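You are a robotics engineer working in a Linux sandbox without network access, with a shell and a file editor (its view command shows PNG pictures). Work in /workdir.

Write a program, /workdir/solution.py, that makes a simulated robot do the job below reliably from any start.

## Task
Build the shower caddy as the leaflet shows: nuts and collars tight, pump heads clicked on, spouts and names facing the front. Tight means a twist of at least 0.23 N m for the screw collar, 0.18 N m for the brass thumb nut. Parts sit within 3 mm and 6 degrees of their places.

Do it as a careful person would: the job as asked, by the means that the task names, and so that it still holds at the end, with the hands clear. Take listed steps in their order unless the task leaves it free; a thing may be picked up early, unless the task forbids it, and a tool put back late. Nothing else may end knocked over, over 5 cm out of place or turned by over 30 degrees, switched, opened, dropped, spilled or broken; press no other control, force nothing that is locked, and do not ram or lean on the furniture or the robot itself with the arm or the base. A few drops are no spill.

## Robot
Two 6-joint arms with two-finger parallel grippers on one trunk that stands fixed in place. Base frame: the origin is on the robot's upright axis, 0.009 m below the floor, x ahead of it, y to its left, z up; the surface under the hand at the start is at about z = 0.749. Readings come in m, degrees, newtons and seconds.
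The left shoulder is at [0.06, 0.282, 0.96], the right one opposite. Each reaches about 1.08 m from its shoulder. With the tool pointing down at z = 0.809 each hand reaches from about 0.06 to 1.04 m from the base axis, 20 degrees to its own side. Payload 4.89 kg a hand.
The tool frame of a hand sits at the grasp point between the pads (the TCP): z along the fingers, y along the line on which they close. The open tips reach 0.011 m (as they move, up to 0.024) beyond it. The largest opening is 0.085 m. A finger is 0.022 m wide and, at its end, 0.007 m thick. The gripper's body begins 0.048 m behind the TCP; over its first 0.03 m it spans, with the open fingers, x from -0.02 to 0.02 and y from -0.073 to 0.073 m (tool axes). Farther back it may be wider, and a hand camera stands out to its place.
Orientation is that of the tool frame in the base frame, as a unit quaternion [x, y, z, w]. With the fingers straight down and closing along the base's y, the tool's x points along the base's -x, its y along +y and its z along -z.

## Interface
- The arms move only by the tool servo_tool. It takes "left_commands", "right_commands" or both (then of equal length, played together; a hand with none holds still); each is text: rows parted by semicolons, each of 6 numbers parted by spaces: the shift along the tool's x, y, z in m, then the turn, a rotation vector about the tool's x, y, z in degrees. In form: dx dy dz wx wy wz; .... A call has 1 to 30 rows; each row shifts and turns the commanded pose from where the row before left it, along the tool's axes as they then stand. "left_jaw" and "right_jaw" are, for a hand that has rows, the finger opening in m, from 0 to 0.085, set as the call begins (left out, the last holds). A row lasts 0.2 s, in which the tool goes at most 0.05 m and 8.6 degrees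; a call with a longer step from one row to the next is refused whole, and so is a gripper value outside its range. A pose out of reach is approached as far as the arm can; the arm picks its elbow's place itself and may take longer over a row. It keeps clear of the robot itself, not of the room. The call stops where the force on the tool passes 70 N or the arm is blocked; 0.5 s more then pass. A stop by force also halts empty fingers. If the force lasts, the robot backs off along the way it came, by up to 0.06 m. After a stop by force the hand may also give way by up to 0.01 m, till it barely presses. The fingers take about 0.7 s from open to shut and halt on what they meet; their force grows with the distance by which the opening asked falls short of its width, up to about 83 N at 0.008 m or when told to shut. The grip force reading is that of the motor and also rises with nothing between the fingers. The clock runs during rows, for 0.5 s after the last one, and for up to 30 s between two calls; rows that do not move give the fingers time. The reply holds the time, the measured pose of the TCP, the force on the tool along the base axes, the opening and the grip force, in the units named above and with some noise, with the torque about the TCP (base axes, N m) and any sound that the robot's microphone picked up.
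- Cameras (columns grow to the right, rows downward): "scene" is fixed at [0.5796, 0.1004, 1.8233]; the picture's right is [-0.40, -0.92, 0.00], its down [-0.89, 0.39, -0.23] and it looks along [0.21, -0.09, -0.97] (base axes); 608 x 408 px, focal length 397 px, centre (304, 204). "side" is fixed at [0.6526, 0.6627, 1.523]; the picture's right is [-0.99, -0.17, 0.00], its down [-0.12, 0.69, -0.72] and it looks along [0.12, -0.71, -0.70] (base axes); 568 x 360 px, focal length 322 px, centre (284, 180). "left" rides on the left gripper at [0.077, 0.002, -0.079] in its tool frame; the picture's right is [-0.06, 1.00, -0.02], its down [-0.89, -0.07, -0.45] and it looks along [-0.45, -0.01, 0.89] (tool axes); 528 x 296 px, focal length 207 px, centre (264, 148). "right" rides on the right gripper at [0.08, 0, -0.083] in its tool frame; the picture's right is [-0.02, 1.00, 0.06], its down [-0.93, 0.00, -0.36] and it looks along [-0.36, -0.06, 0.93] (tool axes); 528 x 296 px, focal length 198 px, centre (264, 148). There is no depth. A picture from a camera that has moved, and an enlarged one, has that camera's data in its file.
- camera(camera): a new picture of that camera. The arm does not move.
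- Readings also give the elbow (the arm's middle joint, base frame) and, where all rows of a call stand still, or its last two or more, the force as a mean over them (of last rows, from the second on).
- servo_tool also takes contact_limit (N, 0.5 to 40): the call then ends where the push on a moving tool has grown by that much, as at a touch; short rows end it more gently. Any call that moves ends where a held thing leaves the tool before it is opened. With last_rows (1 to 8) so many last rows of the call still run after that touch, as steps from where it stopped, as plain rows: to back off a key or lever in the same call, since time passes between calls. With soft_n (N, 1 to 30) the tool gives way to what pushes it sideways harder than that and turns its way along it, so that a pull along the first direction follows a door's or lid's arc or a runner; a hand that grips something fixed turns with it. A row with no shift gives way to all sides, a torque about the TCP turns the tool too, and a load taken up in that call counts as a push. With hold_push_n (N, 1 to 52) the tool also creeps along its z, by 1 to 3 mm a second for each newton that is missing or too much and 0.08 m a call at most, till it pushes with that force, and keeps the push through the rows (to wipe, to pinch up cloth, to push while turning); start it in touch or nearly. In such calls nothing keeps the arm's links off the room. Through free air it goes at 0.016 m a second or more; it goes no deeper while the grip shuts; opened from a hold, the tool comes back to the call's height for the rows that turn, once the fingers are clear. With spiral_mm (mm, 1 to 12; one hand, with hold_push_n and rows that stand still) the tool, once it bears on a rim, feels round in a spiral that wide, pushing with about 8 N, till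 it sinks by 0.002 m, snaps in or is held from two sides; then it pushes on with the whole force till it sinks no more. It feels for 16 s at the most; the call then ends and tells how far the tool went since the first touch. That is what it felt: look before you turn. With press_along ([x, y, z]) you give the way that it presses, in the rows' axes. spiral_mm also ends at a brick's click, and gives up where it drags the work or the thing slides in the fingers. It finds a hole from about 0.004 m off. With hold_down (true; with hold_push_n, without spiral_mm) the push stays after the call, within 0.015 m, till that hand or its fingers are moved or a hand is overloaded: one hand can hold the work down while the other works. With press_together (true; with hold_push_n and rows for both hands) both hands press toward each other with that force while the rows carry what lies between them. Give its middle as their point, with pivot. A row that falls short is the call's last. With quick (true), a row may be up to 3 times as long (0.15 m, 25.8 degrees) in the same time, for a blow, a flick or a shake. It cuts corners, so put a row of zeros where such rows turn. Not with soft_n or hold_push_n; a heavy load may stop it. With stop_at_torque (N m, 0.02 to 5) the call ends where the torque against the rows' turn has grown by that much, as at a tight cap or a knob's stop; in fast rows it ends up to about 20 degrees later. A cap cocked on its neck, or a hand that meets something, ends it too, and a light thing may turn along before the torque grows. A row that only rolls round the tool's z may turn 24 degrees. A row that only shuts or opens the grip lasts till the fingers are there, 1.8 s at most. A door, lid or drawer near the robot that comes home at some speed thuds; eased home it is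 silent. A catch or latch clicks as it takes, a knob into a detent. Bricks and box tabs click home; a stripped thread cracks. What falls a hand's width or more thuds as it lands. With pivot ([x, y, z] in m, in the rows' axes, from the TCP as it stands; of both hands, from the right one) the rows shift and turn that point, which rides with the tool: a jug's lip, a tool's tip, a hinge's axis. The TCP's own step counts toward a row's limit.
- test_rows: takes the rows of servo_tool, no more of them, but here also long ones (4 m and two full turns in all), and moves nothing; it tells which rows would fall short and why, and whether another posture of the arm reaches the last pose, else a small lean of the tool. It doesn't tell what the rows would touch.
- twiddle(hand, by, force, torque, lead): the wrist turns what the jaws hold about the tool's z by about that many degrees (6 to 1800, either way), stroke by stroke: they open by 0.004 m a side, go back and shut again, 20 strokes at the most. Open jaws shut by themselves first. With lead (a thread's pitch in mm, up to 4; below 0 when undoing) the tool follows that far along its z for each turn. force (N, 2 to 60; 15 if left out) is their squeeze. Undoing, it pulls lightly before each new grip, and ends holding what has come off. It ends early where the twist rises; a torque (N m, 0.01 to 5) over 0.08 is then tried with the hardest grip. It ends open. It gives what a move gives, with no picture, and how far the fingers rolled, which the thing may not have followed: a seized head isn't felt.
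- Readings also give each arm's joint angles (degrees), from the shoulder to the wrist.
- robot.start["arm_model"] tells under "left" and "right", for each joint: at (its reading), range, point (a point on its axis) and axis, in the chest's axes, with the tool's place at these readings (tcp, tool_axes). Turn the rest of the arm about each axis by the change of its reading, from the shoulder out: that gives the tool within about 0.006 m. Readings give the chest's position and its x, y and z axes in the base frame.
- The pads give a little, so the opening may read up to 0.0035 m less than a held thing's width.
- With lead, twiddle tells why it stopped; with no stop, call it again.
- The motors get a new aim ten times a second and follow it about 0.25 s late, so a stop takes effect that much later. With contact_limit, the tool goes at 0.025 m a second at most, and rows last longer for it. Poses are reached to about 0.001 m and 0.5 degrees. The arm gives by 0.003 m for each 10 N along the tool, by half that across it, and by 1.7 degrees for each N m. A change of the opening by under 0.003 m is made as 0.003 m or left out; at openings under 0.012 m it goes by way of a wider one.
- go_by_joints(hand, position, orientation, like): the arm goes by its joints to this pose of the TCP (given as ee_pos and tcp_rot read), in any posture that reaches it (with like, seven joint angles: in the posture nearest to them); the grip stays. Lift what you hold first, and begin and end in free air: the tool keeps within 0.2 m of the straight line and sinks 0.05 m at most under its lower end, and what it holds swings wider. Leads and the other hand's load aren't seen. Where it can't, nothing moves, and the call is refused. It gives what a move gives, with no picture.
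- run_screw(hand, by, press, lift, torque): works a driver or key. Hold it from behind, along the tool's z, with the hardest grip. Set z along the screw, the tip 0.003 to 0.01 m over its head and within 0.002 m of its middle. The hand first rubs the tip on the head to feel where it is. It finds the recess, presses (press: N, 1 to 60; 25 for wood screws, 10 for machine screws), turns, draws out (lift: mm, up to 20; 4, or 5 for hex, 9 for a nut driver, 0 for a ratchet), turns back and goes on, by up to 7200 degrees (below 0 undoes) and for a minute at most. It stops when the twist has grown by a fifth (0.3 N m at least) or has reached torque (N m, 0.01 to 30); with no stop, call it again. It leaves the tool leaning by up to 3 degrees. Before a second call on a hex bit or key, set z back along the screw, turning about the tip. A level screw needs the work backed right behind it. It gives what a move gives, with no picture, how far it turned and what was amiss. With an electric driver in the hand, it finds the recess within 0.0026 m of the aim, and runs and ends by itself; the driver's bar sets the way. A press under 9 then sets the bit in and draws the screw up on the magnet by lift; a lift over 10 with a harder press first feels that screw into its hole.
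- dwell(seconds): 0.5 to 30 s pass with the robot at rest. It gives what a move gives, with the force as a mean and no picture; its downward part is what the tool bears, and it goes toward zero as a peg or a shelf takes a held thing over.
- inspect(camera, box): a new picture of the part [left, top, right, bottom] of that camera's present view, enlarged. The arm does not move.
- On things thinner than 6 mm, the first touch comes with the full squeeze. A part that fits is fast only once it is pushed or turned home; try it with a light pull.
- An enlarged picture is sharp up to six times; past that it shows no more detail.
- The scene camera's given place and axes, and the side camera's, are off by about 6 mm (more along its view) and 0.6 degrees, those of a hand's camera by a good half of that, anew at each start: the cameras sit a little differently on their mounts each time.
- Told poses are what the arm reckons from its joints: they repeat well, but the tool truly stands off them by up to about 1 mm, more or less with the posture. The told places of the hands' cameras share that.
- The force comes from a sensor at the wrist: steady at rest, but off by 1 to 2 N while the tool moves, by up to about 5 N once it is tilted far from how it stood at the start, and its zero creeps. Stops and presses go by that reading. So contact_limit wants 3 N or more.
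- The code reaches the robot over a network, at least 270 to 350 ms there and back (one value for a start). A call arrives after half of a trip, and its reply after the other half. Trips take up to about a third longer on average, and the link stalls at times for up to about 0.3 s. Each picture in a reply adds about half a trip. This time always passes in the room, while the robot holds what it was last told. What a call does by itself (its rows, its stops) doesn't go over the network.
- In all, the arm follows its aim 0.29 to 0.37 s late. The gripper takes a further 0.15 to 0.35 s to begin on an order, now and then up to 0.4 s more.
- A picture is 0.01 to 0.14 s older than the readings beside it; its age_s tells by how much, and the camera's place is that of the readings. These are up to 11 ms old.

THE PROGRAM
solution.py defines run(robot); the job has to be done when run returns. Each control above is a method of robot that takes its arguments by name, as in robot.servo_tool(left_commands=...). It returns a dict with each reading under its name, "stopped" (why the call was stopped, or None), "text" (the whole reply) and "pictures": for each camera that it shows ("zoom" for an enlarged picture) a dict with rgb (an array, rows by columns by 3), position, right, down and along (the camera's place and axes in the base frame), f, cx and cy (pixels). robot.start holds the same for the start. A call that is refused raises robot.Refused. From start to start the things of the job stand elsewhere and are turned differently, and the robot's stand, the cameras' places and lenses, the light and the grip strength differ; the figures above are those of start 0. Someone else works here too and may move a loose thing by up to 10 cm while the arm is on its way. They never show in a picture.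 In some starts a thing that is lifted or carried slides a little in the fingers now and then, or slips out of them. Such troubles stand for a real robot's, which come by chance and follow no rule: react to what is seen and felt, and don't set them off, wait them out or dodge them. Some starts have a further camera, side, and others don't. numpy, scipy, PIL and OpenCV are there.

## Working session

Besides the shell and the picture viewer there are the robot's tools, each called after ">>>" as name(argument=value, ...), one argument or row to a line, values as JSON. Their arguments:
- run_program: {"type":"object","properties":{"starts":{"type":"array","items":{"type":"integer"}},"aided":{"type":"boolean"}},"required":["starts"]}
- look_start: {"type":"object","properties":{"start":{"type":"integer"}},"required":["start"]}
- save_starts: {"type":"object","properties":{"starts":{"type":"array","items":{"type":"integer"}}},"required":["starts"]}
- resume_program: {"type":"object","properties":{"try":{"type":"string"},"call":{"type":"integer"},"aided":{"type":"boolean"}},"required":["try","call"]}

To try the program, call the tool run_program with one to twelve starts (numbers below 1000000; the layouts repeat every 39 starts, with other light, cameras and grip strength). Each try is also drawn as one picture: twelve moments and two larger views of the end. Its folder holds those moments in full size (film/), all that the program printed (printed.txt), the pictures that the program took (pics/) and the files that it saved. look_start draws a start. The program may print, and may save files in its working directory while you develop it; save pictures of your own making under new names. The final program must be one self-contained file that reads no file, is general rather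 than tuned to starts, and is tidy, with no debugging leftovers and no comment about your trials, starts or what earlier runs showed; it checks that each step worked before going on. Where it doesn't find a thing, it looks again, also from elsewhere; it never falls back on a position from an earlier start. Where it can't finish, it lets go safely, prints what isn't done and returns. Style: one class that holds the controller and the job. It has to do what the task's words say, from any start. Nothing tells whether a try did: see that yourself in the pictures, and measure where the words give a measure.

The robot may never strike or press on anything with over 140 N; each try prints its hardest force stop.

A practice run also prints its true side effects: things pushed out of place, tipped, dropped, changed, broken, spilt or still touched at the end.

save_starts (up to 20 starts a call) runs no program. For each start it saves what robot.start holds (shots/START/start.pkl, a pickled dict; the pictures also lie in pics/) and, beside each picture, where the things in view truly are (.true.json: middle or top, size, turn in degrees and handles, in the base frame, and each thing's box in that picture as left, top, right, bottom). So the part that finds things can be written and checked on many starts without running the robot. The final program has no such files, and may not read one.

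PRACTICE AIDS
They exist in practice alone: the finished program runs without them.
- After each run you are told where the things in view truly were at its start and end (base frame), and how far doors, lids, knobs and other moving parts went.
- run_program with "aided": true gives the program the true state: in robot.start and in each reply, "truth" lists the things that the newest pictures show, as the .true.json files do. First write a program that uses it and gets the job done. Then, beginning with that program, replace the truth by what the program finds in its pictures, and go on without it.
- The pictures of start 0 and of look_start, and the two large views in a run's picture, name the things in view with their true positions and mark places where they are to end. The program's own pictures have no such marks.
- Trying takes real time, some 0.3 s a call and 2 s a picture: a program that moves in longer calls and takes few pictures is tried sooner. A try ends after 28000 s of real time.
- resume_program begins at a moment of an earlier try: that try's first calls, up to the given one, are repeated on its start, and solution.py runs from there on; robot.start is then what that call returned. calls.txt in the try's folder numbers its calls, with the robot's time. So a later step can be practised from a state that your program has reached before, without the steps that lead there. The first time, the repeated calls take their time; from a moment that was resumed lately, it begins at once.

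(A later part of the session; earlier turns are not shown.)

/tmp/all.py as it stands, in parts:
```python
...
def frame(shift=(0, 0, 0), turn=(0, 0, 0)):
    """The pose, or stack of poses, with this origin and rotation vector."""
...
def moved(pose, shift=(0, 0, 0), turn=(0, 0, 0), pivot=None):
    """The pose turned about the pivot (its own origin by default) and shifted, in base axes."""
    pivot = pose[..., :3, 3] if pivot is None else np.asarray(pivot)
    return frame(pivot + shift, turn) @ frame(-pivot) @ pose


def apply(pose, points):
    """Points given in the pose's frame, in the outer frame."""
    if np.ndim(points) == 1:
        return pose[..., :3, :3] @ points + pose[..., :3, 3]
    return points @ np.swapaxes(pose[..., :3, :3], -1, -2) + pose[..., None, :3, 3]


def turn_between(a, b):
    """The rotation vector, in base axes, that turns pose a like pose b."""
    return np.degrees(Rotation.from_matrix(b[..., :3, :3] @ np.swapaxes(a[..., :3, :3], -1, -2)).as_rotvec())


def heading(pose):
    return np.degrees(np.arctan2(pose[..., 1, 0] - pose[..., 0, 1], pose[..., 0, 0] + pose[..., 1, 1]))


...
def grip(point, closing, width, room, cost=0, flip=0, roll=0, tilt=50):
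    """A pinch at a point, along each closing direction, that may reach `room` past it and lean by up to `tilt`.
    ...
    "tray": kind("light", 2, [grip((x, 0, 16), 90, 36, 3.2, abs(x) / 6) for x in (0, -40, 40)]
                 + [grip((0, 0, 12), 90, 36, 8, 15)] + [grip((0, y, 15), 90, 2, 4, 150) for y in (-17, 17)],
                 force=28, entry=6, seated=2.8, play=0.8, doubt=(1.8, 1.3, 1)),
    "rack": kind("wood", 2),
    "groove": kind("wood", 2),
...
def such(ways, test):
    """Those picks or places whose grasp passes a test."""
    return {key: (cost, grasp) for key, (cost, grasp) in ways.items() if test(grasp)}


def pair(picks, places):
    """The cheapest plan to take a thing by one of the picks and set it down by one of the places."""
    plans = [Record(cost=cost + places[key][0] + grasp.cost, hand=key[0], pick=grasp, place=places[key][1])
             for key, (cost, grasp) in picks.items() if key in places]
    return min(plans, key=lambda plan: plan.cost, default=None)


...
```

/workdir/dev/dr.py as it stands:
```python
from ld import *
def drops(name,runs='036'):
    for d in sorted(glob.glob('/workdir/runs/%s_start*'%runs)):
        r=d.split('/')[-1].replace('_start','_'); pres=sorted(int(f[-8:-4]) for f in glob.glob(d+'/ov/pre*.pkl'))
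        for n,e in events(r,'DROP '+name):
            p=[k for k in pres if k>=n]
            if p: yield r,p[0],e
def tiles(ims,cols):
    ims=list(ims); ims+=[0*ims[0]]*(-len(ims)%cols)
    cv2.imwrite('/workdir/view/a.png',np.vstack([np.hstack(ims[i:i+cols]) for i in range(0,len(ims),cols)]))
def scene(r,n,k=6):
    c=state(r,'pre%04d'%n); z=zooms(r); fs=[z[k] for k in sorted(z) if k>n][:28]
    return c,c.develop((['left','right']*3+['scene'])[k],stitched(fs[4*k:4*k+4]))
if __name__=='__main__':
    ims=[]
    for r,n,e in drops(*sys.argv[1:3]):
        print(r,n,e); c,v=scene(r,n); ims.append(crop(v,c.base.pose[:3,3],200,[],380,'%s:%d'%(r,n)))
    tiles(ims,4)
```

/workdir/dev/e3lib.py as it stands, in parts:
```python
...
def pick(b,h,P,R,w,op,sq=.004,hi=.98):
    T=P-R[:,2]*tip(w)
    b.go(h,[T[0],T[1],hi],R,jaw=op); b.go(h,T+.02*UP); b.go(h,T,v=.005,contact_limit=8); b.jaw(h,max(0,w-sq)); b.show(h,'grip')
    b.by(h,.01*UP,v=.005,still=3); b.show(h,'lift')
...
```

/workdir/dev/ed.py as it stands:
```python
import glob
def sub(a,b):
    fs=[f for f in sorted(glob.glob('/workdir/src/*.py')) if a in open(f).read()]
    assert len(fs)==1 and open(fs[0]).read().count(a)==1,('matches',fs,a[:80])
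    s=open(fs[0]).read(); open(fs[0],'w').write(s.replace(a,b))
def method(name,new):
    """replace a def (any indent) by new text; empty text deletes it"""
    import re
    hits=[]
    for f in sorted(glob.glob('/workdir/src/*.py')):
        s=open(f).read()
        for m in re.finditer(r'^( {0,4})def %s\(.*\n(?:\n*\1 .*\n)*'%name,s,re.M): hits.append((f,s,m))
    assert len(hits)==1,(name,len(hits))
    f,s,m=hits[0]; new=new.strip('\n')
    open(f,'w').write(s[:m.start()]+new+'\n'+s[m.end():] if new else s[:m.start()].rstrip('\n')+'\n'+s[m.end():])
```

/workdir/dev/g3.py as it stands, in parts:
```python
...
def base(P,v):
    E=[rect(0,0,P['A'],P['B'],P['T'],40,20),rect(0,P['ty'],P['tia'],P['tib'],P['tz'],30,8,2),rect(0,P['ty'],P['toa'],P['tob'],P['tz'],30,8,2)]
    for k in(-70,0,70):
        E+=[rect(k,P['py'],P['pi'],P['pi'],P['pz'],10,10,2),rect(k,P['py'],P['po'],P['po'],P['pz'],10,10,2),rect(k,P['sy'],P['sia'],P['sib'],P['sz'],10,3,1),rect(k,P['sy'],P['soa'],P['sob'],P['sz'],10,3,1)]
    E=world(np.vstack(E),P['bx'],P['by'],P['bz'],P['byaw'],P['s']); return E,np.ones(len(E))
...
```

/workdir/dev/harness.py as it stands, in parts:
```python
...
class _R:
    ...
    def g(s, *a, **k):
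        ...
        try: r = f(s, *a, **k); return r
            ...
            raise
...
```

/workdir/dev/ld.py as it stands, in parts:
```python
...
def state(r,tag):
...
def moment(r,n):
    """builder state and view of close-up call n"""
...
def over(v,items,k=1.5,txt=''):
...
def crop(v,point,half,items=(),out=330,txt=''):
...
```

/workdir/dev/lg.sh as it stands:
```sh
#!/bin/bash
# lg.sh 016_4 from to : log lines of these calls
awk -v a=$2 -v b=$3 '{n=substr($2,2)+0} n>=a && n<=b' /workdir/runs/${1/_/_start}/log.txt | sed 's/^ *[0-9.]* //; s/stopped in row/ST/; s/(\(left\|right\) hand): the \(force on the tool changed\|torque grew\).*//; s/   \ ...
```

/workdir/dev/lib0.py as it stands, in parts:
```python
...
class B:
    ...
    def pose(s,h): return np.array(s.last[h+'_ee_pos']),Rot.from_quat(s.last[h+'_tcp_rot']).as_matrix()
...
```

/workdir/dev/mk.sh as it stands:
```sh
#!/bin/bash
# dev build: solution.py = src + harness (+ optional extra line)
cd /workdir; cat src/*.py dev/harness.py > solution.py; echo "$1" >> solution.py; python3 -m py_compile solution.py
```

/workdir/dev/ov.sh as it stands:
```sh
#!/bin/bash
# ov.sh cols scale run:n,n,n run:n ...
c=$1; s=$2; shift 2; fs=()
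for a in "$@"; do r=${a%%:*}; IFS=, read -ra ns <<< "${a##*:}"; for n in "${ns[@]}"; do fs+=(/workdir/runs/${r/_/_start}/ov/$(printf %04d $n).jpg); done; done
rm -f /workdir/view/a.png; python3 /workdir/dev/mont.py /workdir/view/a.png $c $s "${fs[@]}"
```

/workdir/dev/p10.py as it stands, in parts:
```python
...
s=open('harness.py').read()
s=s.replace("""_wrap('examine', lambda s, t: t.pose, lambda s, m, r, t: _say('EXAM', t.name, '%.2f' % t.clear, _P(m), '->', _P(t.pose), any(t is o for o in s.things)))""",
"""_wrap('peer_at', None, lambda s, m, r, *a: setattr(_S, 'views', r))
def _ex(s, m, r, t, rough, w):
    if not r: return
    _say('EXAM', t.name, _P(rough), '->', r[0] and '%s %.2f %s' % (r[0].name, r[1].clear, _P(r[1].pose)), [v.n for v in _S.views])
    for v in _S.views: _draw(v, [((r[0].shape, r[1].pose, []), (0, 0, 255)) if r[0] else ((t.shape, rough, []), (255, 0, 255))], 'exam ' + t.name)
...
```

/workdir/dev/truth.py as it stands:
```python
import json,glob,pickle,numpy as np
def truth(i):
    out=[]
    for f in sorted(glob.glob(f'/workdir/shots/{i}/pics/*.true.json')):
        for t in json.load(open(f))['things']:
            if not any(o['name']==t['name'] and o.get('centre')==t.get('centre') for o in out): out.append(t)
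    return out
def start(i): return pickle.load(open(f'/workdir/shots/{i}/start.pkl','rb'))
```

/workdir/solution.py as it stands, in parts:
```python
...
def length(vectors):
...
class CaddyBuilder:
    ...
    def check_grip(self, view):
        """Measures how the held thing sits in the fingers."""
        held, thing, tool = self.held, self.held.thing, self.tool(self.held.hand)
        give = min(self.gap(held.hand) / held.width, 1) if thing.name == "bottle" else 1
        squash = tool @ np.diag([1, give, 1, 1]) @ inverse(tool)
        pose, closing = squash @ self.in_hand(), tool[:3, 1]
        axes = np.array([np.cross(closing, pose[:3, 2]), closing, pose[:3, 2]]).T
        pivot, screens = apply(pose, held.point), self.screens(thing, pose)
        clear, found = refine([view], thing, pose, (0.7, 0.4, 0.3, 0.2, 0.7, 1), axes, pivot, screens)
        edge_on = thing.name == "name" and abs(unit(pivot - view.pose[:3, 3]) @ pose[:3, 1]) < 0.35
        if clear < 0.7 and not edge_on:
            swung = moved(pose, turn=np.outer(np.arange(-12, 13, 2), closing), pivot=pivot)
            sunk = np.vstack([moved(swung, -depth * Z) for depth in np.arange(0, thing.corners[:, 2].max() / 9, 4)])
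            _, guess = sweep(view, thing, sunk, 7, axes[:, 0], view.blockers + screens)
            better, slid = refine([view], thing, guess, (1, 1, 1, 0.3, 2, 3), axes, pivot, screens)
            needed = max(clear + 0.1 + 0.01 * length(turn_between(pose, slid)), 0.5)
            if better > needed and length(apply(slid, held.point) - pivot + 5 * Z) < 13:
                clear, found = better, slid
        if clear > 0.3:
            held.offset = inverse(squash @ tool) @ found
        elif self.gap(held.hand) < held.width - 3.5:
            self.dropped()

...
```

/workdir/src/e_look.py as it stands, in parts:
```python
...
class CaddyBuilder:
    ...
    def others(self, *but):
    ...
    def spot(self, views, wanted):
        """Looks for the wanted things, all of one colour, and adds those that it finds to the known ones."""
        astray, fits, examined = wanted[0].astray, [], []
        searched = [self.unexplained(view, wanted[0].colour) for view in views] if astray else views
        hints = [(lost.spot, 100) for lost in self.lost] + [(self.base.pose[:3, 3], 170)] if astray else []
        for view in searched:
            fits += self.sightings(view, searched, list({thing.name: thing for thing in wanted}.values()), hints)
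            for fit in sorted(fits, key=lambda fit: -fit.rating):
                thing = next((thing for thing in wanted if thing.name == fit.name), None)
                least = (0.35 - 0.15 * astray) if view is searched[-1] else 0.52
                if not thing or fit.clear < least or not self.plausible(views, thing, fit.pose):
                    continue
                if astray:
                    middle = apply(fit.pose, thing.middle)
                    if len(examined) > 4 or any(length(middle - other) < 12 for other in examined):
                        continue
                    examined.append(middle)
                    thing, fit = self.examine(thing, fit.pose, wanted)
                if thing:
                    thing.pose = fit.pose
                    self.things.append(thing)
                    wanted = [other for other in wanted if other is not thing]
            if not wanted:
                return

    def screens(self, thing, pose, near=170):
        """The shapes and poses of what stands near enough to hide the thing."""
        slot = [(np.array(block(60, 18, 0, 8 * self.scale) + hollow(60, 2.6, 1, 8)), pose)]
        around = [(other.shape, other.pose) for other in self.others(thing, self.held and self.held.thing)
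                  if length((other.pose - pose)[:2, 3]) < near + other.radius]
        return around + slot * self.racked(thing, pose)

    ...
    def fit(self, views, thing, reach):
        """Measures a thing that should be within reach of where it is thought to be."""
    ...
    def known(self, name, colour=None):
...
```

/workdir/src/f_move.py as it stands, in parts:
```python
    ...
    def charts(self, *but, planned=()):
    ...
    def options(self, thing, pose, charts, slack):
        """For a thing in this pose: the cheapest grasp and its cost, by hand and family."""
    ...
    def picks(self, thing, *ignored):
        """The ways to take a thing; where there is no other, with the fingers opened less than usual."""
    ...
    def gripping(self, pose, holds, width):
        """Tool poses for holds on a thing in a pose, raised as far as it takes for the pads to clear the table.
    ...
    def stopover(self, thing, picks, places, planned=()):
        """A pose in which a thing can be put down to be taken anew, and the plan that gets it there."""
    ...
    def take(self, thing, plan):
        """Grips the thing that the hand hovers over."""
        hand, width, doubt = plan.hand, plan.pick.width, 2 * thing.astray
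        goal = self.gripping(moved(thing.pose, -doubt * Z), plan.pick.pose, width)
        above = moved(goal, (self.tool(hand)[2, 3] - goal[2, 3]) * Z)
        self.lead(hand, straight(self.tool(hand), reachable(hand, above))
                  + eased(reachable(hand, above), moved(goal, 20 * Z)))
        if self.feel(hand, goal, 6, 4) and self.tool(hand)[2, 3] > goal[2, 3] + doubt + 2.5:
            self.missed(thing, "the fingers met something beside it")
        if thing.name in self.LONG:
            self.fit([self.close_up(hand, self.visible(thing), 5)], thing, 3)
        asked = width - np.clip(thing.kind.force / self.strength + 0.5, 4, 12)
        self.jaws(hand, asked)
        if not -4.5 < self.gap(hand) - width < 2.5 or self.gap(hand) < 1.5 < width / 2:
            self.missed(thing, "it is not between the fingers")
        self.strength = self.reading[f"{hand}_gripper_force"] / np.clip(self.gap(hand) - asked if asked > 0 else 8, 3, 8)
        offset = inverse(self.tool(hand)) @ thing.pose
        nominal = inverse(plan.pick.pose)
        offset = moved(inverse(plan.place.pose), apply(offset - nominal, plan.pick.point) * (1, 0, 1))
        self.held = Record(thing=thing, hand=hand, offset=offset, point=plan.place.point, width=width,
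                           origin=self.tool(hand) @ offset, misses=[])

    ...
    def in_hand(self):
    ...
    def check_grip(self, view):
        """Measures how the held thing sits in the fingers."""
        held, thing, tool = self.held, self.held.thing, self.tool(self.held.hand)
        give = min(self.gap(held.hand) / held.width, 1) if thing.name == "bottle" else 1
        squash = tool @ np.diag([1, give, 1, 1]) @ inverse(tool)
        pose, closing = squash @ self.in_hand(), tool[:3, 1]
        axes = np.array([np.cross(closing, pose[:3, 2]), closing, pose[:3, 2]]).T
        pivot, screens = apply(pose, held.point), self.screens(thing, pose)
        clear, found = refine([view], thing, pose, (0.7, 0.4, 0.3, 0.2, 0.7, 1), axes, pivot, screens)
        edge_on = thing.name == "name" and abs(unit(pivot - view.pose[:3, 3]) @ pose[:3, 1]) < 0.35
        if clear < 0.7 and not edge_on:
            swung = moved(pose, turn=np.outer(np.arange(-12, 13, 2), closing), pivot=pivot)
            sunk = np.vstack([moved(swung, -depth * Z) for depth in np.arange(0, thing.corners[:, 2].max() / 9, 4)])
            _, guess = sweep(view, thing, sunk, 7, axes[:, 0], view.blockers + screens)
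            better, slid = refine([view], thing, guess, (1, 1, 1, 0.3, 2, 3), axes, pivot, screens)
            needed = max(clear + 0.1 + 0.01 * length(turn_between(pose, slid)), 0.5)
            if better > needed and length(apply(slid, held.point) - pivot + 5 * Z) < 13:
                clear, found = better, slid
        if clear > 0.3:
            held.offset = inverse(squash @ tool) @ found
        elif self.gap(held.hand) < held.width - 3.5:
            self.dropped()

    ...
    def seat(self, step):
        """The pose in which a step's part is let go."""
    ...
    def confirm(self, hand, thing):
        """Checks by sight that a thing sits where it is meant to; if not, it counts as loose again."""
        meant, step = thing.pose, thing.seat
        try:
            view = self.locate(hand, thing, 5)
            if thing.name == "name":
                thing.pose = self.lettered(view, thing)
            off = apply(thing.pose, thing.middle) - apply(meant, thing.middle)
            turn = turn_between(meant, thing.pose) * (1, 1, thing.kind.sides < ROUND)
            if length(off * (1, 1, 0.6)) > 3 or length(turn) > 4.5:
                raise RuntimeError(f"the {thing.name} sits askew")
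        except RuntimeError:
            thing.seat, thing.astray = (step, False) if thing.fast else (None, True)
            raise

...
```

View /workdir/view/a.png

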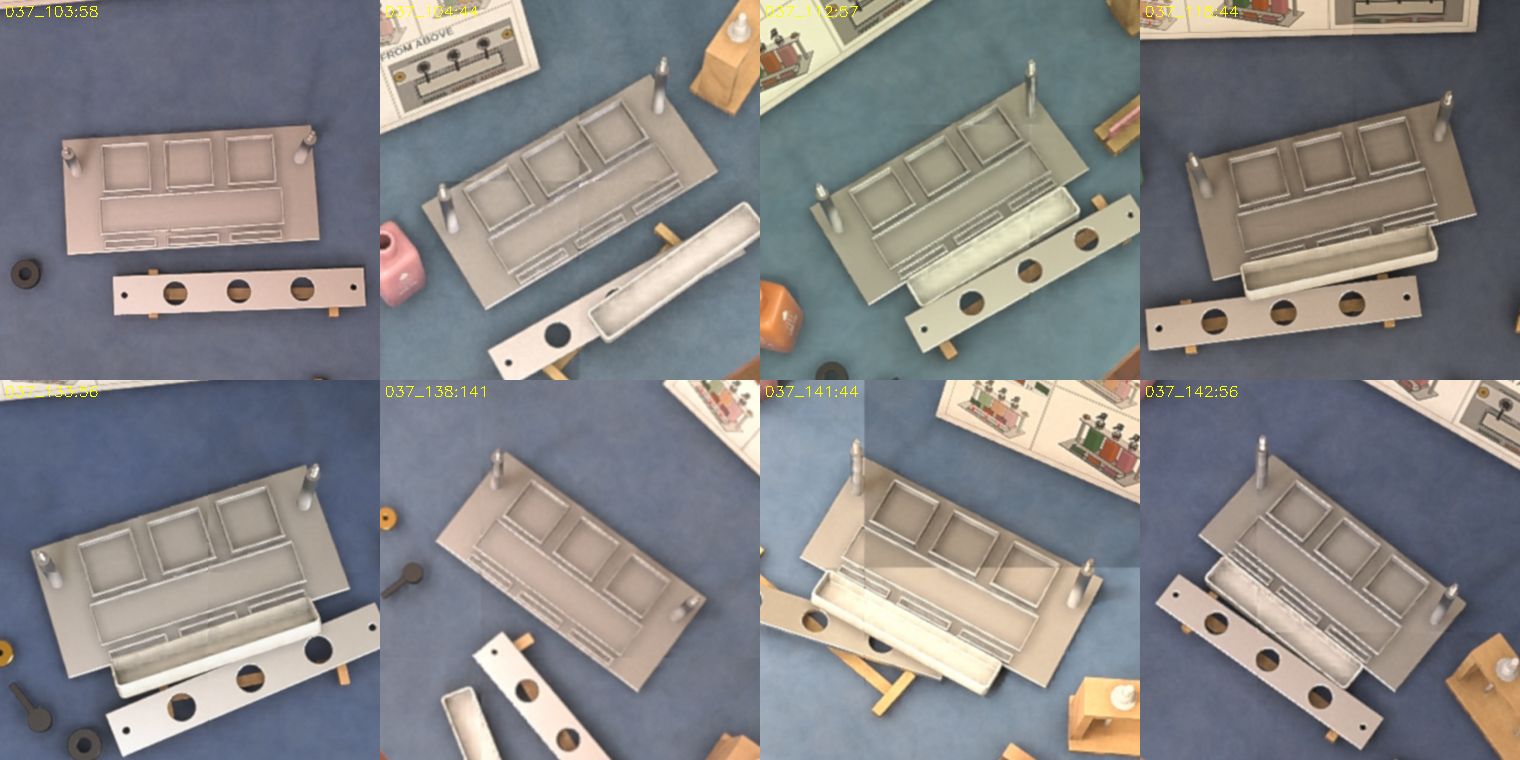

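```bash
cd /workdir/dev; ./lg.sh 037_103 54 57 190; echo; ./lg.sh 037_138 175 330 170 | grep -E "EXAM|HOVER|feel|fit|!!!|[lr] 1 (left|right)" | head -34; echo;  grep -E "EXAM|HOVER|feel|fit|!!!|DROP|\. [lr] 1 (left|right)" ../runs/037_start141/log.txt | sed -n '/DROP plate/,$p' | cut -c8-175 | head -30
```

```text
#54 r 1 right=0.0289 [698.9 106.5 767.6] F [-0.2 -0.1 0.5] T 0.08 -0.02 0.03 gap 33.5 50 e57 s-66
#55 r 12 [731. -212. 814.4] F [0.3 -0.1 -0.6] T 0.01 0.04 -0.04 gap 33.5 50 e86 s-39
#55 DROP tray [729.3 -213.7 779.2] h45.5 t0.1
#56 r 4 right=0.0425 [744.3 -353.3 815.2] F [0.1 0.1 0.1] T -0.02 0.01 0.0 gap 42.0 0 e89 s-28
#56 !!! put_down RuntimeError('the tray has slipped out of the fingers')
#57 r 1 right=0.051 [744.4 -353.3 815.3] F [0.3 0.4 0. ] T -0.06 0.03 0.0 gap 51.2 0 e89 s-28 heard: thud

#177 EXAM tray [721.9 25.7 732.6] h72.9 t1.7 -> tray 0.81 [722.1 26.6 733.6] h72.9 t2.2 [177, 175]
#177 HOVER head dark [790.6 239.8 731.4] h-90.0 t0.0 left tilt 0 closing 191.25 191.25 at [0. 0. 11.1] cost 0
#181 fit head dark 0.77 [791.9 239.9 730.6] h-90.5 t0.1 moved [1.4 0.3 -0.8] [0. -0. -0.6] [181, 179]
#183 feel False [0.7 -0. -0.2]
#184 l 1 left_=0.0102 [792.7 239.8 758.6] F [-0.6 -0.4 0.5] T 0.05 -0.08 0.0 gap 21.6 54 e76 s14
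#188 feel False [-0.4 0.2 0.3]
#189 l 1 left_=0.0306 [698.7 396.3 758.9] F [0.1 -0.1 0.3] T 0.02 0.02 0.01 gap 30.9 0 e100 s2
#190 HOVER tray light [722.1 26.6 733.2] h72.9 t2.2 right tilt 0 closing 90 90 at [0. 0. 14.8] cost 3
#195 fit tray light 0.92 [720.4 24.5 735.7] h72.9 t3.6 moved [-1.6 -2.2 2.4] [0.5 1.3 0. ] [195, 193]
#197 feel False [0.3 -0.5 0.6]
#198 fit tray light 0.92 [721.7 24.2 735.7] h73.2 t2.0 moved [1.1 -0.1 0. ] [-1.8 -1.6 0.4] [198]
#199 r 1 right=0.0287 [722.8 23.2 770.4] F [-0.2 -0.1 3.6] T -0.02 0.06 0.01 gap 28.5 0 e62 s-50
#199 !!! take RuntimeError('the tray was not gripped: it is not between the fingers')
#200 r 1 right=0.0375 [722.6 23.3 769.7] F [0.1 -0.1 1. ] T 0.0 0.03 0.01 gap 37.5 0 e62 s-50
#237 EXAM tray [713.1 28.6 733.1] h72.9 t1.5 -> tray 0.85 [713.7 28.8 732.8] h72.8 t0.7 [237, 235]
#237 HOVER head dark [710.6 336. 731.6] h-90.0 t0.0 left tilt 0 closing 191.25 191.25 at [0. 0. 11.1] cost 0
#241 fit head dark 0.80 [710.9 336. 731.2] h-89.7 t0.0 moved [0.2 -0.1 -0.4] [-0. -0. 0.3] [241, 239]
#243 feel False [-0.2 -0.6 -0.1]
#244 l 1 left_=0.0128 [710.6 335.4 759.2] F [-0.2 0. 1.2] T -0.01 -0.02 0.01 gap 21.6 44 e97 s7
#248 feel True [0.4 0.5 0.9]
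#249 l 1 left_=0.0306 [878.3 360.4 759.3] F [-0.2 0. 0.6] T 0.01 -0.03 -0.01 gap 30.9 0 e59 s6
#250 HOVER tray light [713.7 28.8 732.7] h72.8 t0.7 right tilt 0 closing 90 90 at [0. 0. 14.8] cost 1
#255 fit tray light 0.92 [711.7 27.4 735.6] h72.9 t3.3 moved [-1.6 -1.5 2.9] [1. 2.4 0.1] [255, 253]
#257 feel False [0.6 0.3 -0.2]
#258 fit tray light 0.92 [713.1 27.1 735.6] h73.3 t2.1 moved [1.2 0. 0. ] [-2.3 -1.4 0.4] [258]
#259 r 1 right=0.0278 [714.6 27.1 770.6] F [0.1 -0.3 4.6] T 0.0 0.09 -0.01 gap 28.5 0 e64 s-49
#259 !!! take RuntimeError('the tray was not gripped: it is not between the fingers')
#260 r 1 right=0.0375 [714.6 27.1 770.8] F [0.2 -0.1 0.4] T 0.01 0.0 -0.01 gap 37.2 0 e64 s-49
#297 EXAM tray [709.1 30.5 733. ] h73.1 t2.0 -> tray 0.81 [709.1 29.9 733.4] h73.0 t1.9 [297, 295]
#297 HOVER tray light [709.1 29.9 733.4] h73.0 t1.9 right tilt 0 closing 90 90 at [0. 0. 14.8] cost 3
#302 fit tray light 0.92 [707.6 29.3 735.4] h73.1 t3.6 moved [-1.2 -0.7 2.1] [0.6 1.7 0.1] [302, 300]
#304 feel False [-0.9 0. 0.5]
#305 fit tray light 0.92 [708.5 28.6 735.4] h73.4 t2.9 moved [0.9 -0.4 -0. ] [-1.3 -0.6 0.4] [305]
#306 r 1 right=0.0278 [709.1 28.5 770.4] F [0.2 -0.9 3.3] T 0.1 0.13 0.0 gap 28.5 0 e65 s-49

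#223 DROP plate [818.7   5.2 826.5] h-72.9 t0.5
#224 !!! insert RuntimeError('the plate has slipped out of the fingers')
#225   . l 1 left_=0.0608 [870.3 -24.9 910.8] F [ 1.1 -0.6  1. ] T 0.17 0.16 -0.06 gap 60.8 0 e55 s119
#262 EXAM plate [819.1  -6.3 752. ] h101.2 t23.7 -> plate 0.80 [818.3  -5.9 750.7] h101.1 t16.4 [262, 260]
#262 HOVER plate light [818.3  -5.9 750.7] h101.1 t16.4 left tilt 30 closing 90 270 at [71.4  0.   3.6] cost 57
#267 fit plate light 0.95 [818.5  -6.1 752.2] h101.2 t19.9 moved [ 0.  -0.3  1.4] [ 0.7 -3.5  0. ] [267, 265]
#269 feel False [-0.4 -0.1  0.4]
#270 fit plate light 0.95 [818.5  -6.4 752.1] h101.1 t22.2 moved [-0.  -0.3 -0.1] [ 0.3 -2.2 -0.1] [270]
#271   . l 1 left_=0.0318 [795.3  65.3 782.6] F [1.8 0.7 5.3] T 0.05 0.32 -0.09 gap 32.0 0 e88 s111
#271 !!! take RuntimeError('the plate was not gripped: it is not between the fingers')
#272   . l 1 left_=0.041 [795.2  65.4 782.6] F [1.4 0.1 1. ] T 0.06 0.27 -0.06 gap 40.7 0 e88 s111
#309 EXAM plate [815.8  -7.5 751.5] h101.1 t20.5 -> plate 0.82 [814.2  -7.1 751.5] h101.2 t21.1 [309, 307]
#309 HOVER plate light [814.2  -7.1 751.5] h101.2 t21.1 left tilt 40 closing 90 270 at [0.  0.  3.6] cost 55
#314 fit plate light 0.95 [815.6  -7.4 751.7] h101.2 t21.3 moved [ 1.4 -0.3  0.2] [ 0.  -0.2 -0. ] [314, 312]
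#316 feel False [-0.2  0.   0.2]
#317 fit plate light 0.96 [815.7  -7.4 751.7] h101.1 t21.7 moved [ 0.  0. -0.] [ 0.1 -0.5 -0.1] [317]
#318   . l 1 left_=0.0318 [805.3  -2.5 781.8] F [1.5 0.6 2.2] T 0.06 0.24 -0.09 gap 32.4 0 e82 s115 stopped in row 1 (left hand): the held thing left the tool; the comm
#318 !!! take RuntimeError('stopped in row 1 (left hand): the held thing left the tool; the commanded pose is now the measured one')
#319   . l 1 left_=0.0414 [805.2  -2.6 781.9] F [1.1 0.4 1.6] T 0.06 0.23 -0.09 gap 41.0 1 e82 s115
#352 HOVER plate light [815.7  -7.4 751.7] h101.1 t21.7 left tilt 40 closing 90 270 at [35.7  0.   3.6] cost 60
#356 fit plate light 0.94 [811.9  -8.8 749.3] h101.2 t17.4 moved [-3.6 -1.4 -2.4] [-0.7  4.3  0.1] [356, 354]
#358 feel False [0.5 0.  0.2]
#359 fit plate light 0.94 [811.8  -9.1 749.2] h101.1 t16.5 moved [-0.  -0.3 -0.1] [0.6 1.1 0.1] [359]
#360   . l 1 left_=0.0318 [795.9  30.7 776.7] F [-1.3 -0.1  0.4] T 0.09 0.28 -0.1 gap 32.4 1 e85 s113
#360 !!! take RuntimeError('the plate was not gripped: it is not between the fingers')
#361   . l 1 left_=0.0414 [796.7  31.2 776.8] F [ 1.1 -0.2  1. ] T 0.12 0.19 -0.05 gap 41.0 0 e85 s113
#398 EXAM plate [817.4  -9.4 747.2] h100.2 t11.2 -> plate 0.87 [817.2  -8.6 746.5] h100.1 t13.9 [398, 396]
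#398 HOVER plate light [817.2  -8.6 746.5] h100.1 t13.9 left tilt 35 closing 90 270 at [71.4  0.   3.6] cost 51
#403 fit plate light 0.96 [817.2  -9.  748.6] h100.2 t12.4 moved [ 0.  -0.3  2.1] [-0.1  1.5  0.1] [403, 401]
#405 feel False [ 0.3 -0.1  0.4]
```

```bash
cd /workdir/dev; cat > t34.py <<'E'
from dr import *
ims=[]
for a in sys.argv[2:]:
    r,n,*k=a.split(':'); c,v=scene(r,int(n),*map(int,k)); ims.append(crop(v,c.base.pose[:3,3]+(-30,0,30),230,[],380,a))
tiles(ims,int(sys.argv[1]))
E
for r in 133 138 104 118 141; do echo $r $(ls ../runs/037_start$r/ov | grep pre | tr -d 'pre.kl' ); grep DROP ../runs/037_start$r/log.txt | tail -n +2; done
```

```text
133 0056 0125 0293 0398 0444 0482 0520 0558
 230.0 #122 DROP bottle [775.3 428.5 771.8] h-66.3 t0.3
 761.1 #395 DROP plate [832.  131.7 892. ] h-81.2 t0.0
138 0051 0141 0201 0261 0308 0405 0477 0515 0553 0585 0623
 869.2 #402 DROP bottle [649.9 188.1 770.5] h-90.2 t0.1
104 0044 0111 0216 0262 0322
 174.9 #108 DROP bottle [774.4 409.4 777.9] h-76.3 t0.2
 385.8 #213 DROP plate [758.  -27.8 887.2] h-97.6 t0.3
118 0044 0111 0167 0267
 212.8 #108 DROP bottle [795.5  -7.4 771.6] h-78.8 t0.3
 504.5 #264 DROP plate [754.6  15.  816.9] h133.0 t17.5
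141 0044 0111 0226 0273 0320 0362 0409
 208.8 #108 DROP bottle [752.5 233.7 774.4] h-74.2 t0.1
 415.1 #223 DROP plate [818.7   5.2 826.5] h-72.9 t0.5
```

```bash
cd /workdir/dev; python3 t34.py 4 037_133:125 037_133:293 037_133:398 037_133:444 037_104:216 037_118:111 037_118:267 037_141:226; ./lg.sh 037_133 160 300 150 | grep -E "EXAM|HOVER|SEEK|grip|STOP|!!!" | head -30
```

```text
#161 EXAM bottle [711.9 385.4 761.2] h26.2 t90.3 -> bottle 0.73 [713.3 385. 762.2] h26.0 t90.7 [161, 159]
#165 EXAM head [779. 509.3 734.2] h19.3 t2.3 -> head 0.89 [779.7 508.7 735.4] h18.2 t1.0 [165, 163]
#169 EXAM head [689.9 315.8 734.7] h-127.2 t1.8 -> head 0.81 [724.2 404.8 735.1] h-86.1 t1.2 [169, 167]
#173 EXAM head [744.1 217.3 744.4] h2.2 t73.1 -> None [173, 171]
#173 HOVER bottle green [713.3 385. 762.2] h26.0 t90.7 left tilt -45 closing 0 180 at [0. 0. 121.9] cost 24
#184 grip bottle 0.41 foot [0. 0. 0.] [0. 0. 0.]
#215 SEEK False [0.1 0.9 17.6] [-0.4 0. -0.2]
#219 grip bottle 0.45 foot [0. 0. 0.] [0. 0. 0.]
#250 SEEK False [-0.9 -0.9 18.6] [-0.3 0.5 -1.9]
#254 grip bottle 0.46 foot [0. 0. 0.] [0. 0. 0.]
#285 SEEK False [2.4 1.5 17.8] [-0.1 0.2 -1. ]
#285 !!! insert RuntimeError('the bottle does not go in')
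#287 grip bottle 0.71 foot [-3.5 -0.9 8.1] [1.2 1.6 1.2]
```

View /workdir/view/a.png

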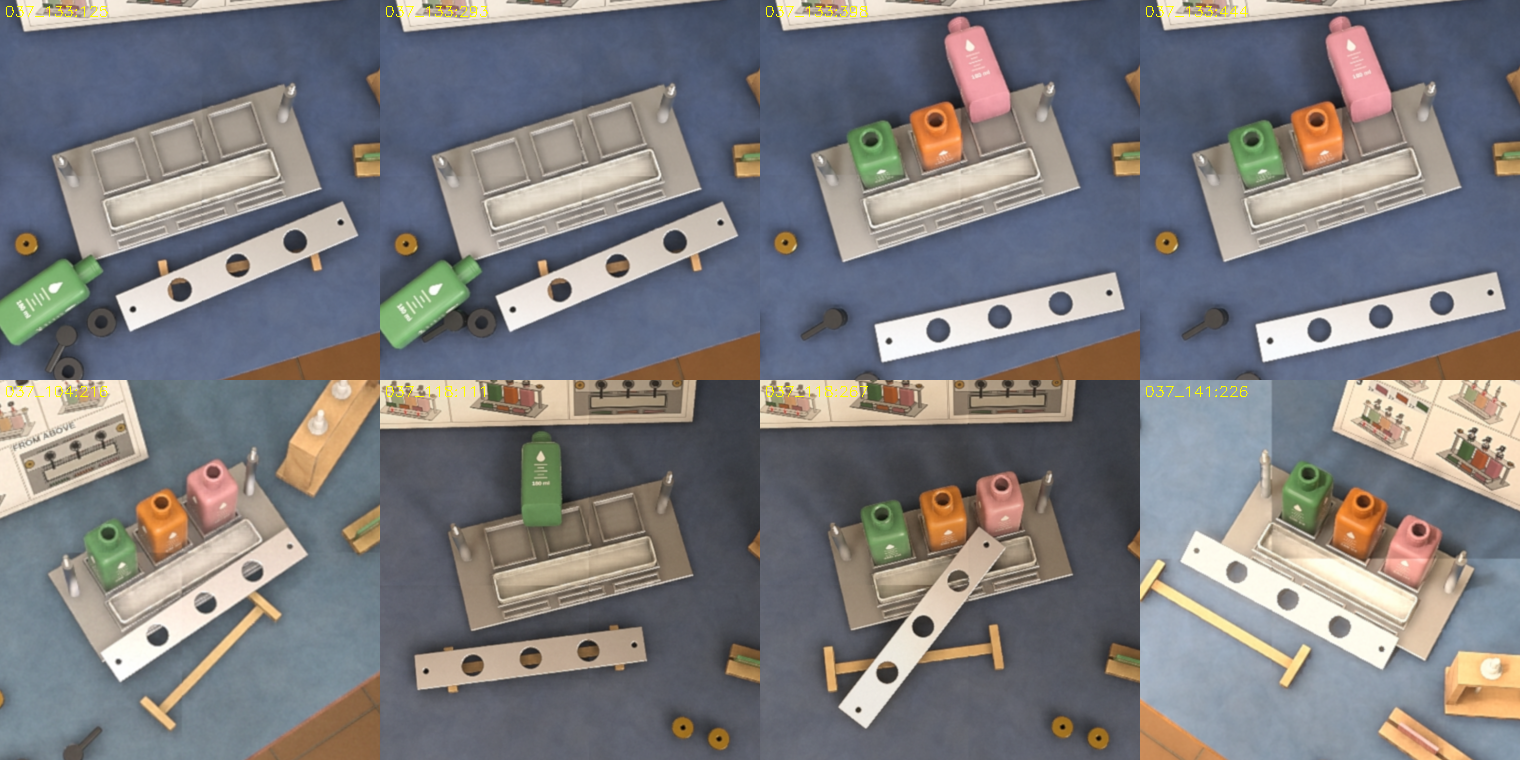

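```bash
cd /workdir/dev; ./ov.sh 2 1 037_133:184,287; ./lg.sh 037_133 174 188 170
```

```text
#174 l 22 left_=0.0399 [717.9 235.5 809.4] F [0.4 0.3 1.3] T -0.22 -0.04 0.06 gap 39.5 0 e58 s-39
#176 l 4 [770.6 261.3 809.4] F [0.6 0.3 0.4] T -0.16 0.02 0.05 gap 39.5 0 e46 s-41
#177 fit bottle green 0.81 [713.7 384.9 762.5] h25.5 t90.7 moved [0.1 -0.2 0.3] [-0.1 0.2 -0.2] [177, 175]
#178 l 4 [771.4 260. 788.9] F [1. 0.4 0.8] T -0.21 0.03 0.11 gap 39.5 0 e46 s-42
#179 l 6 conta=6 [771.6 260.7 768.1] F [0.9 -0.3 0.8] T -0.12 0.03 0.05 gap 39.5 0 e47 s-42
#179 feel False [0.4 0.3 -0. ]
#180 l 1 left_=0.0139 [771.6 260.7 768. ] F [0.9 0. 0.6] T -0.11 0.06 0.05 gap 25.2 29 e47 s-42
#181 l 22 [883.4 159.6 902. ] F [-0.3 1.4 0.1] T -0.2 0.08 -0.13 gap 26.0 30 e80 s14
#183 l 4 [875.6 218.2 902. ] F [-0.7 1.6 0.2] T -0.2 0.05 -0.19 gap 26.0 30 e86 s11
#184 grip bottle 0.41 foot [0. 0. 0.] [0. 0. 0.]
#184 fit base light 0.72 [864.2 139.7 735.7] h-82.7 t0.1 moved [2.3 -1. 0.2] [-0.1 -0. 0.1] [184, 182]
#185 l 1 [876.7 217.8 895.2] F [-0.9 1.3 1.8] T -0.17 0.07 -0.15 gap 26.0 29 e85 s11
#186 l 9 conta=4 [876.8 217.5 895.1] F [-1. 1.3 1.4] T -0.14 0.08 -0.12 gap 26.0 30 e85 s11 ST 3 
#186 feel True [-0.8 -0.2 17.1]
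#187 l 9 conta=8 [876.2 217.1 894.8] F [-0.7 1.1 1.6] T -0.1 0.07 -0.1 gap 26.0 30 e85 s11 ST 5 
#187 feel True [-0.6 -0.4 16.8]
#188 l 2 [878.5 218.9 896.5] F [-0.6 0.5 0.1] T -0.1 0.05 -0.07 gap 26.0 30 e85 s11
```

View /workdir/view/a.png

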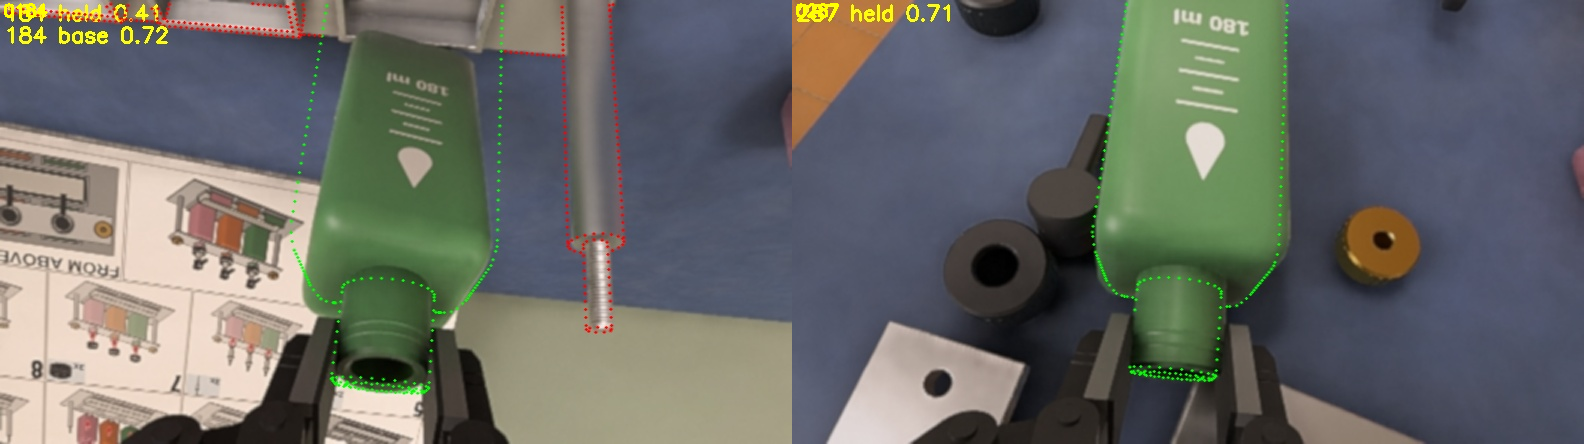

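```bash
cd /workdir/dev; for r in 118:80:105 133:92:118; do IFS=: read a b c <<<$r; ./lg.sh 037_$a $b $c 150 | grep -E "EXAM|HOVER|SEEK|grip|STOP|!!!|fit tray|[lr] 1 (left|right)" | head -9; done
cat > p36.py <<'E'
from ed import *
sub('''+ [grip((0, y, 15), 90, 2, 4, 150) for y in (-17, 17)],
''','''+ [grip((0, y, 15), 90, 2, 4, 150) for y in (-17, 17)]
                 + [grip((x, 0, 16), 0, 2, 9, 250, tilt=20) for x in (-99, 99)],
''')
sub('''        hand, width, doubt = plan.hand, plan.pick.width, 2 * thing.astray
        goal = self.gripping(moved(thing.pose, -doubt * Z), plan.pick.pose, width)
''','''        hand, width, doubt = plan.hand, plan.pick.width, thing.astray * (5 if thing.name in self.LONG else 2)
        goal = moved(self.gripping(thing.pose, plan.pick.pose, width), -doubt * Z)
''')
sub('''            swung = moved(pose, turn=np.outer(np.arange(-12, 13, 2), closing), pivot=pivot)
''','''            widest = 44 if thing.astray and thing.name == "bottle" else 12
            swung = moved(pose, turn=np.outer(np.arange(-widest, widest + 1, 2), closing), pivot=pivot)
''')
sub('''            if thing.name == "name":
                # The camera''','''            if thing.name == "tray":
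                places = such(places, lambda grasp: grasp.closing % 180)
            if thing.name == "name":
                # The camera''')
sub('''                if thing:
                    thing.pose = fit.pose
                    self.things.append(thing)
''','''                if thing:
                    self.adopt(thing, fit.pose)
''')
sub('''    def screens(self''','''    def adopt(self, thing, pose):
        """Adds a thing to the known ones. A tray that is all but flat on the table stands on it."""
        if thing.name == "tray" and abs(pose[2, 3] - self.table) < 3 and pose[2, 2] > 0.997:
            pose, thing.astray = frame((*pose[:2, 3], self.table), heading(pose) * Z), False
        thing.pose = pose
        self.things.append(thing)

    def screens(self''')
E
python3 p36.py; python3 - <<'E'
from ld import *
c,v=moment('037_133',184); o=c.held.offset; t0=time.process_time(); c.check_grip(v); print(turn_between(o,c.held.offset),(c.held.offset-o)[:3,3],time.process_time()-t0)
for r,n in (('037_112','look0093'),('037_142','look0092')):
    c=state(r,n); t=c.known('tray')[0]; c.things=c.others(t); c.adopt(t,t.pose); p=c.picks(t); print(t.astray,[(k[0],round(v[0]),v[1].point.round(),v[1].tilt) for k,v in p.items()][:6])
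    st=c.steps[0]; pl=such(c.options(t,c.seat(st),c.charts(t),8),lambda g:g.closing%180); print(pair(p,pl)); s,plan=c.stopover(t,p,pl); print(s[:3,3],heading(s),plan.hand,plan.pick.tilt,plan.cost)
E
```

```text
#80 EXAM tray [769.3 -32.8 754.6] h93.5 t7.0 -> tray 0.57 [767.7 -31.4 740.5] h100.1 t20.9 [80, 78]
#80 HOVER tray light [767.7 -31.4 740.5] h100.1 t20.9 left tilt -5 closing 270 90 at [39.7 0. 15.9] cost 38
#85 fit tray light 0.89 [767.3 -30.8 740.5] h99.2 t22.0 moved [-0.2 0.6 0. ] [-1. 1. -0.7] [85, 83]
#88 fit tray light 0.87 [766.5 -31.7 740.5] h100.4 t21.5 moved [-1. -0.8 0. ] [0.4 -0.5 1.1] [88]
#89 l 1 left_=0.0312 [774.7 11.9 777.2] F [-1. 0.4 5.9] T -0.04 0.01 0.0 gap 35.9 29 e32 s-65
#93 grip tray 0.80 foot [-0.6 0.2 -0.5] [-0. -0.6 -0.4]
#95 SEEK True [0.1 -0.9 2.6] [0. -0.2 -0.2]
#96 l 1 left_=0.0449 [820.7 11.6 779.4] F [-0.1 -0.5 0.4] T 0.06 -0.01 0.01 gap 44.8 0 e48 s-61
#100 fit tray light 0.88 [828.2 -30.2 738.2] h-79.0 t0.0 moved [-0.4 -0.2 0.2] [0. -0. 0.1] [98, 100]
#92 EXAM tray [786.5 132.6 741.5] h96.9 t3.8 -> tray 0.62 [768.6 127.7 747. ] h97.3 t35.9 [92, 90]
#92 HOVER tray light [768.6 127.7 747. ] h97.3 t35.9 left tilt 0 closing 270 90 at [0. 18.3 16.2] cost 164
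#96 fit tray light 0.83 [768.9 127.8 746.7] h97.9 t34.7 moved [0.1 0. -0.2] [1.1 -1.1 0.3] [96, 94]
#99 fit tray light 0.84 [769.3 125.5 746.7] h97.8 t33.7 moved [0.2 -2.3 0.1] [0.4 -0.9 -0.2] [99]
#100 l 1 left_=0 [765.4 127. 788.8] F [-4.3 -0.6 1.9] T 0.01 0.12 0.05 gap 3.6 26 e64 s-72
#104 grip tray 0.86 foot [-0. -0.7 0. ] [0. 0.4 0.3]
#109 SEEK True [0.3 -1.5 0.1] [-0.8 0.3 -0. ]
#110 l 1 left_=0.0121 [819.5 136.5 777.4] F [-0.4 -0.6 0.7] T 0.11 -0.05 0.03 gap 12.0 0 e62 s-72
#114 fit tray light 0.92 [836.7 137.6 742.4] h-82.9 t0.1 moved [0.1 0.8 -0.1] [0. 0. -0.1] [112, 114]
[0. 0. 0.] [0. 0. 0.] 2.493870981
False [('left', 4, array([-94.,   0.,  15.]), np.int64(-20)), ('left', 4, array([-94.,   0.,  15.]), np.int64(-15)), ('left', 4, array([-94.,   0.,  15.]), np.int64(-10)), ('left', 16, array([-94.,   0.,  15.]), np.int64(-5)), ('left', 16, array([-94.,   0.,  15.]), np.int64(0)), ('left', 34, array([-94.,   0.,  15.]), np.int64(0))]
None
[636.    36.   736.09] 89.99999999999999 left -10 259.3270322106608
False [('left', 18, array([-92.,   0.,  15.]), np.int64(-10)), ('left', 8, array([92.,  0., 15.]), np.int64(10)), ('left', 4, array([92.,  0., 15.]), np.int64(-20)), ('left', 4, array([92.,  0., 15.]), np.int64(-15)), ('left', 4, array([92.,  0., 15.]), np.int64(-10)), ('left', 4, array([92.,  0., 15.]), np.int64(-5))]
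None
[720.   180.   732.42] 59.99999999999999 left -5 256.7638586895341
```

```bash
cd /workdir/dev; python3 - <<'E'
import ld
from ld import *
c,v=moment('037_133',184); o=c.held.offset; R=ld.refine; P=c.in_hand(); out=[]
def rf(*a,**k):
    r=R(*a,**k); print('start',turn_between(P,a[2]),'%.2f'%r[0],turn_between(P,r[1]),apply(r[1]-P,c.held.point)); out.append(r[1]); return r
ld.refine=rf; c.check_grip(v)
cv2.imwrite('/workdir/view/a.png',over(v,[(c.held.thing,out[-1],[])]))
E
```

```text
start [ 0.  0. -0.] 0.26 [-0.01 -0.17  0.07] [ 0.24 -0.43 -0.09]
start [  3.21 -25.8    0.06] 0.52 [  2.86 -23.83  -0.98] [-0.55  0.8  -2.5 ]
```

View /workdir/view/a.png

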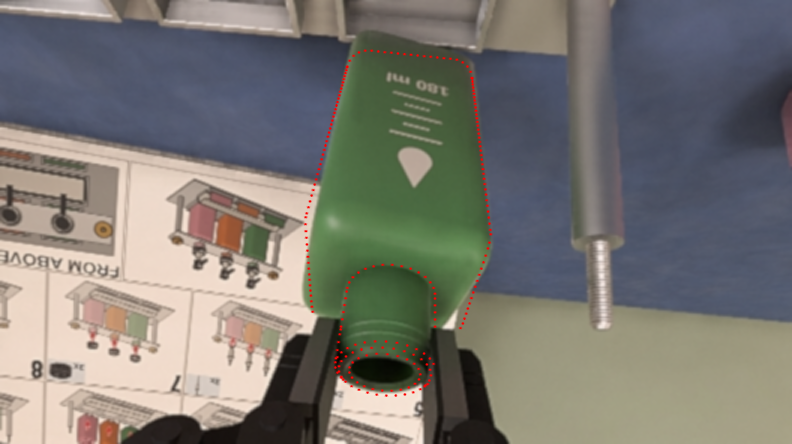

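```bash
cd /workdir/dev; python3 - <<'E'
from ed import *
sub('0.01 * length(turn_between(pose, slid))','0.12 * length(turn_between(pose, slid)) / widest')
E
python3 sim.py looks/c1.pkl looks/c21.pkl looks/c25.pkl looks/c34.pkl 2>&1 | cut -c1-330; ./mk.sh; tail -2 ../solution.py
```

```text
1 t532 cpu28 (853,-27,-79) (853,-27,-79) tra:r0(3) bot:l-10(5) bot:l-20(11) bot:l-40(21) pla:l25(19) nut:l0(1) ~l0/300 nut:r-10(5) ~r0/300 pum:r-25(13) pum:r-20(11) pum:r-15(8) col:l-10(9) ~l0/300 col:l-20(14) ~r-20/150 col:r-25(19) ~r-10/160 hea:l-10(6) hea:l-20(13) hea:r-10(7) nam:r0(7) nam:r-15(8) nam:r-20(35) nam:r-20(19)
21 t752 cpu109 (1006,101,92) col:l0(0) hea:l10(26) HAUL[-20, -35]^0(940,260,92) bas:l0(23) tra:r0(1) hea:l0(0) HAUL[-5, -40]^42(700,180,-90) (700,180,-90) tra:r0(1) bot:l0(0) bot:l0(0) bot:l-10(6) pla:l0(3) nut:l15(8) ~l0/300 nut:r0(0) ~l0/300 pum:r-25(14) pum:r-15(9) pum:r-20(11) col:l0(6) ~l0/300 col:l0(4) ~l0/300 col:r0(6) ~l
25 t615 cpu38 (957,161,-92) tra:r0(1) HAUL[-20, -45]^42(692,140,-83) (692,140,-83) tra:r0(1) bot:l0(0) bot:l0(1) bot:l-10(6) pla:r0(15) nut:l0(1) ~l0/300 nut:r0(0) ~l0/300 pum:r-15(8) pum:r-10(5) pum:r-5(3) col:l0(4) ~l0/300 col:l0(4) ~l0/300 col:r0(4) ~l0/300 hea:l0(3) hea:l0(0) hea:l10(5) nam:r0(30) nam:r-20(10) nam:r-25(22) n
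34 t580 cpu30 (872,-42,-93) HAUL[-10, -5]^0(836,-40,-104) (836,-40,-104) tra:r0(2) bot:l-10(7) bot:l-15(8) bot:l-40(21) pla:r-10(7) nut:l-10(5) ~l-10/160 nut:r0(0) ~r0/300 pum:r-20(13) pum:r-15(8) pum:r-5(3) col:l-15(12) ~l-15/140 col:r-15(12) ~r0/300 col:r0(4) ~r0/300 hea:l-15(8) hea:l-20(10) hea:r-5(6) nam:r-20(14) nam:r0(5) n
    _dump(c, 'first'); return c
```

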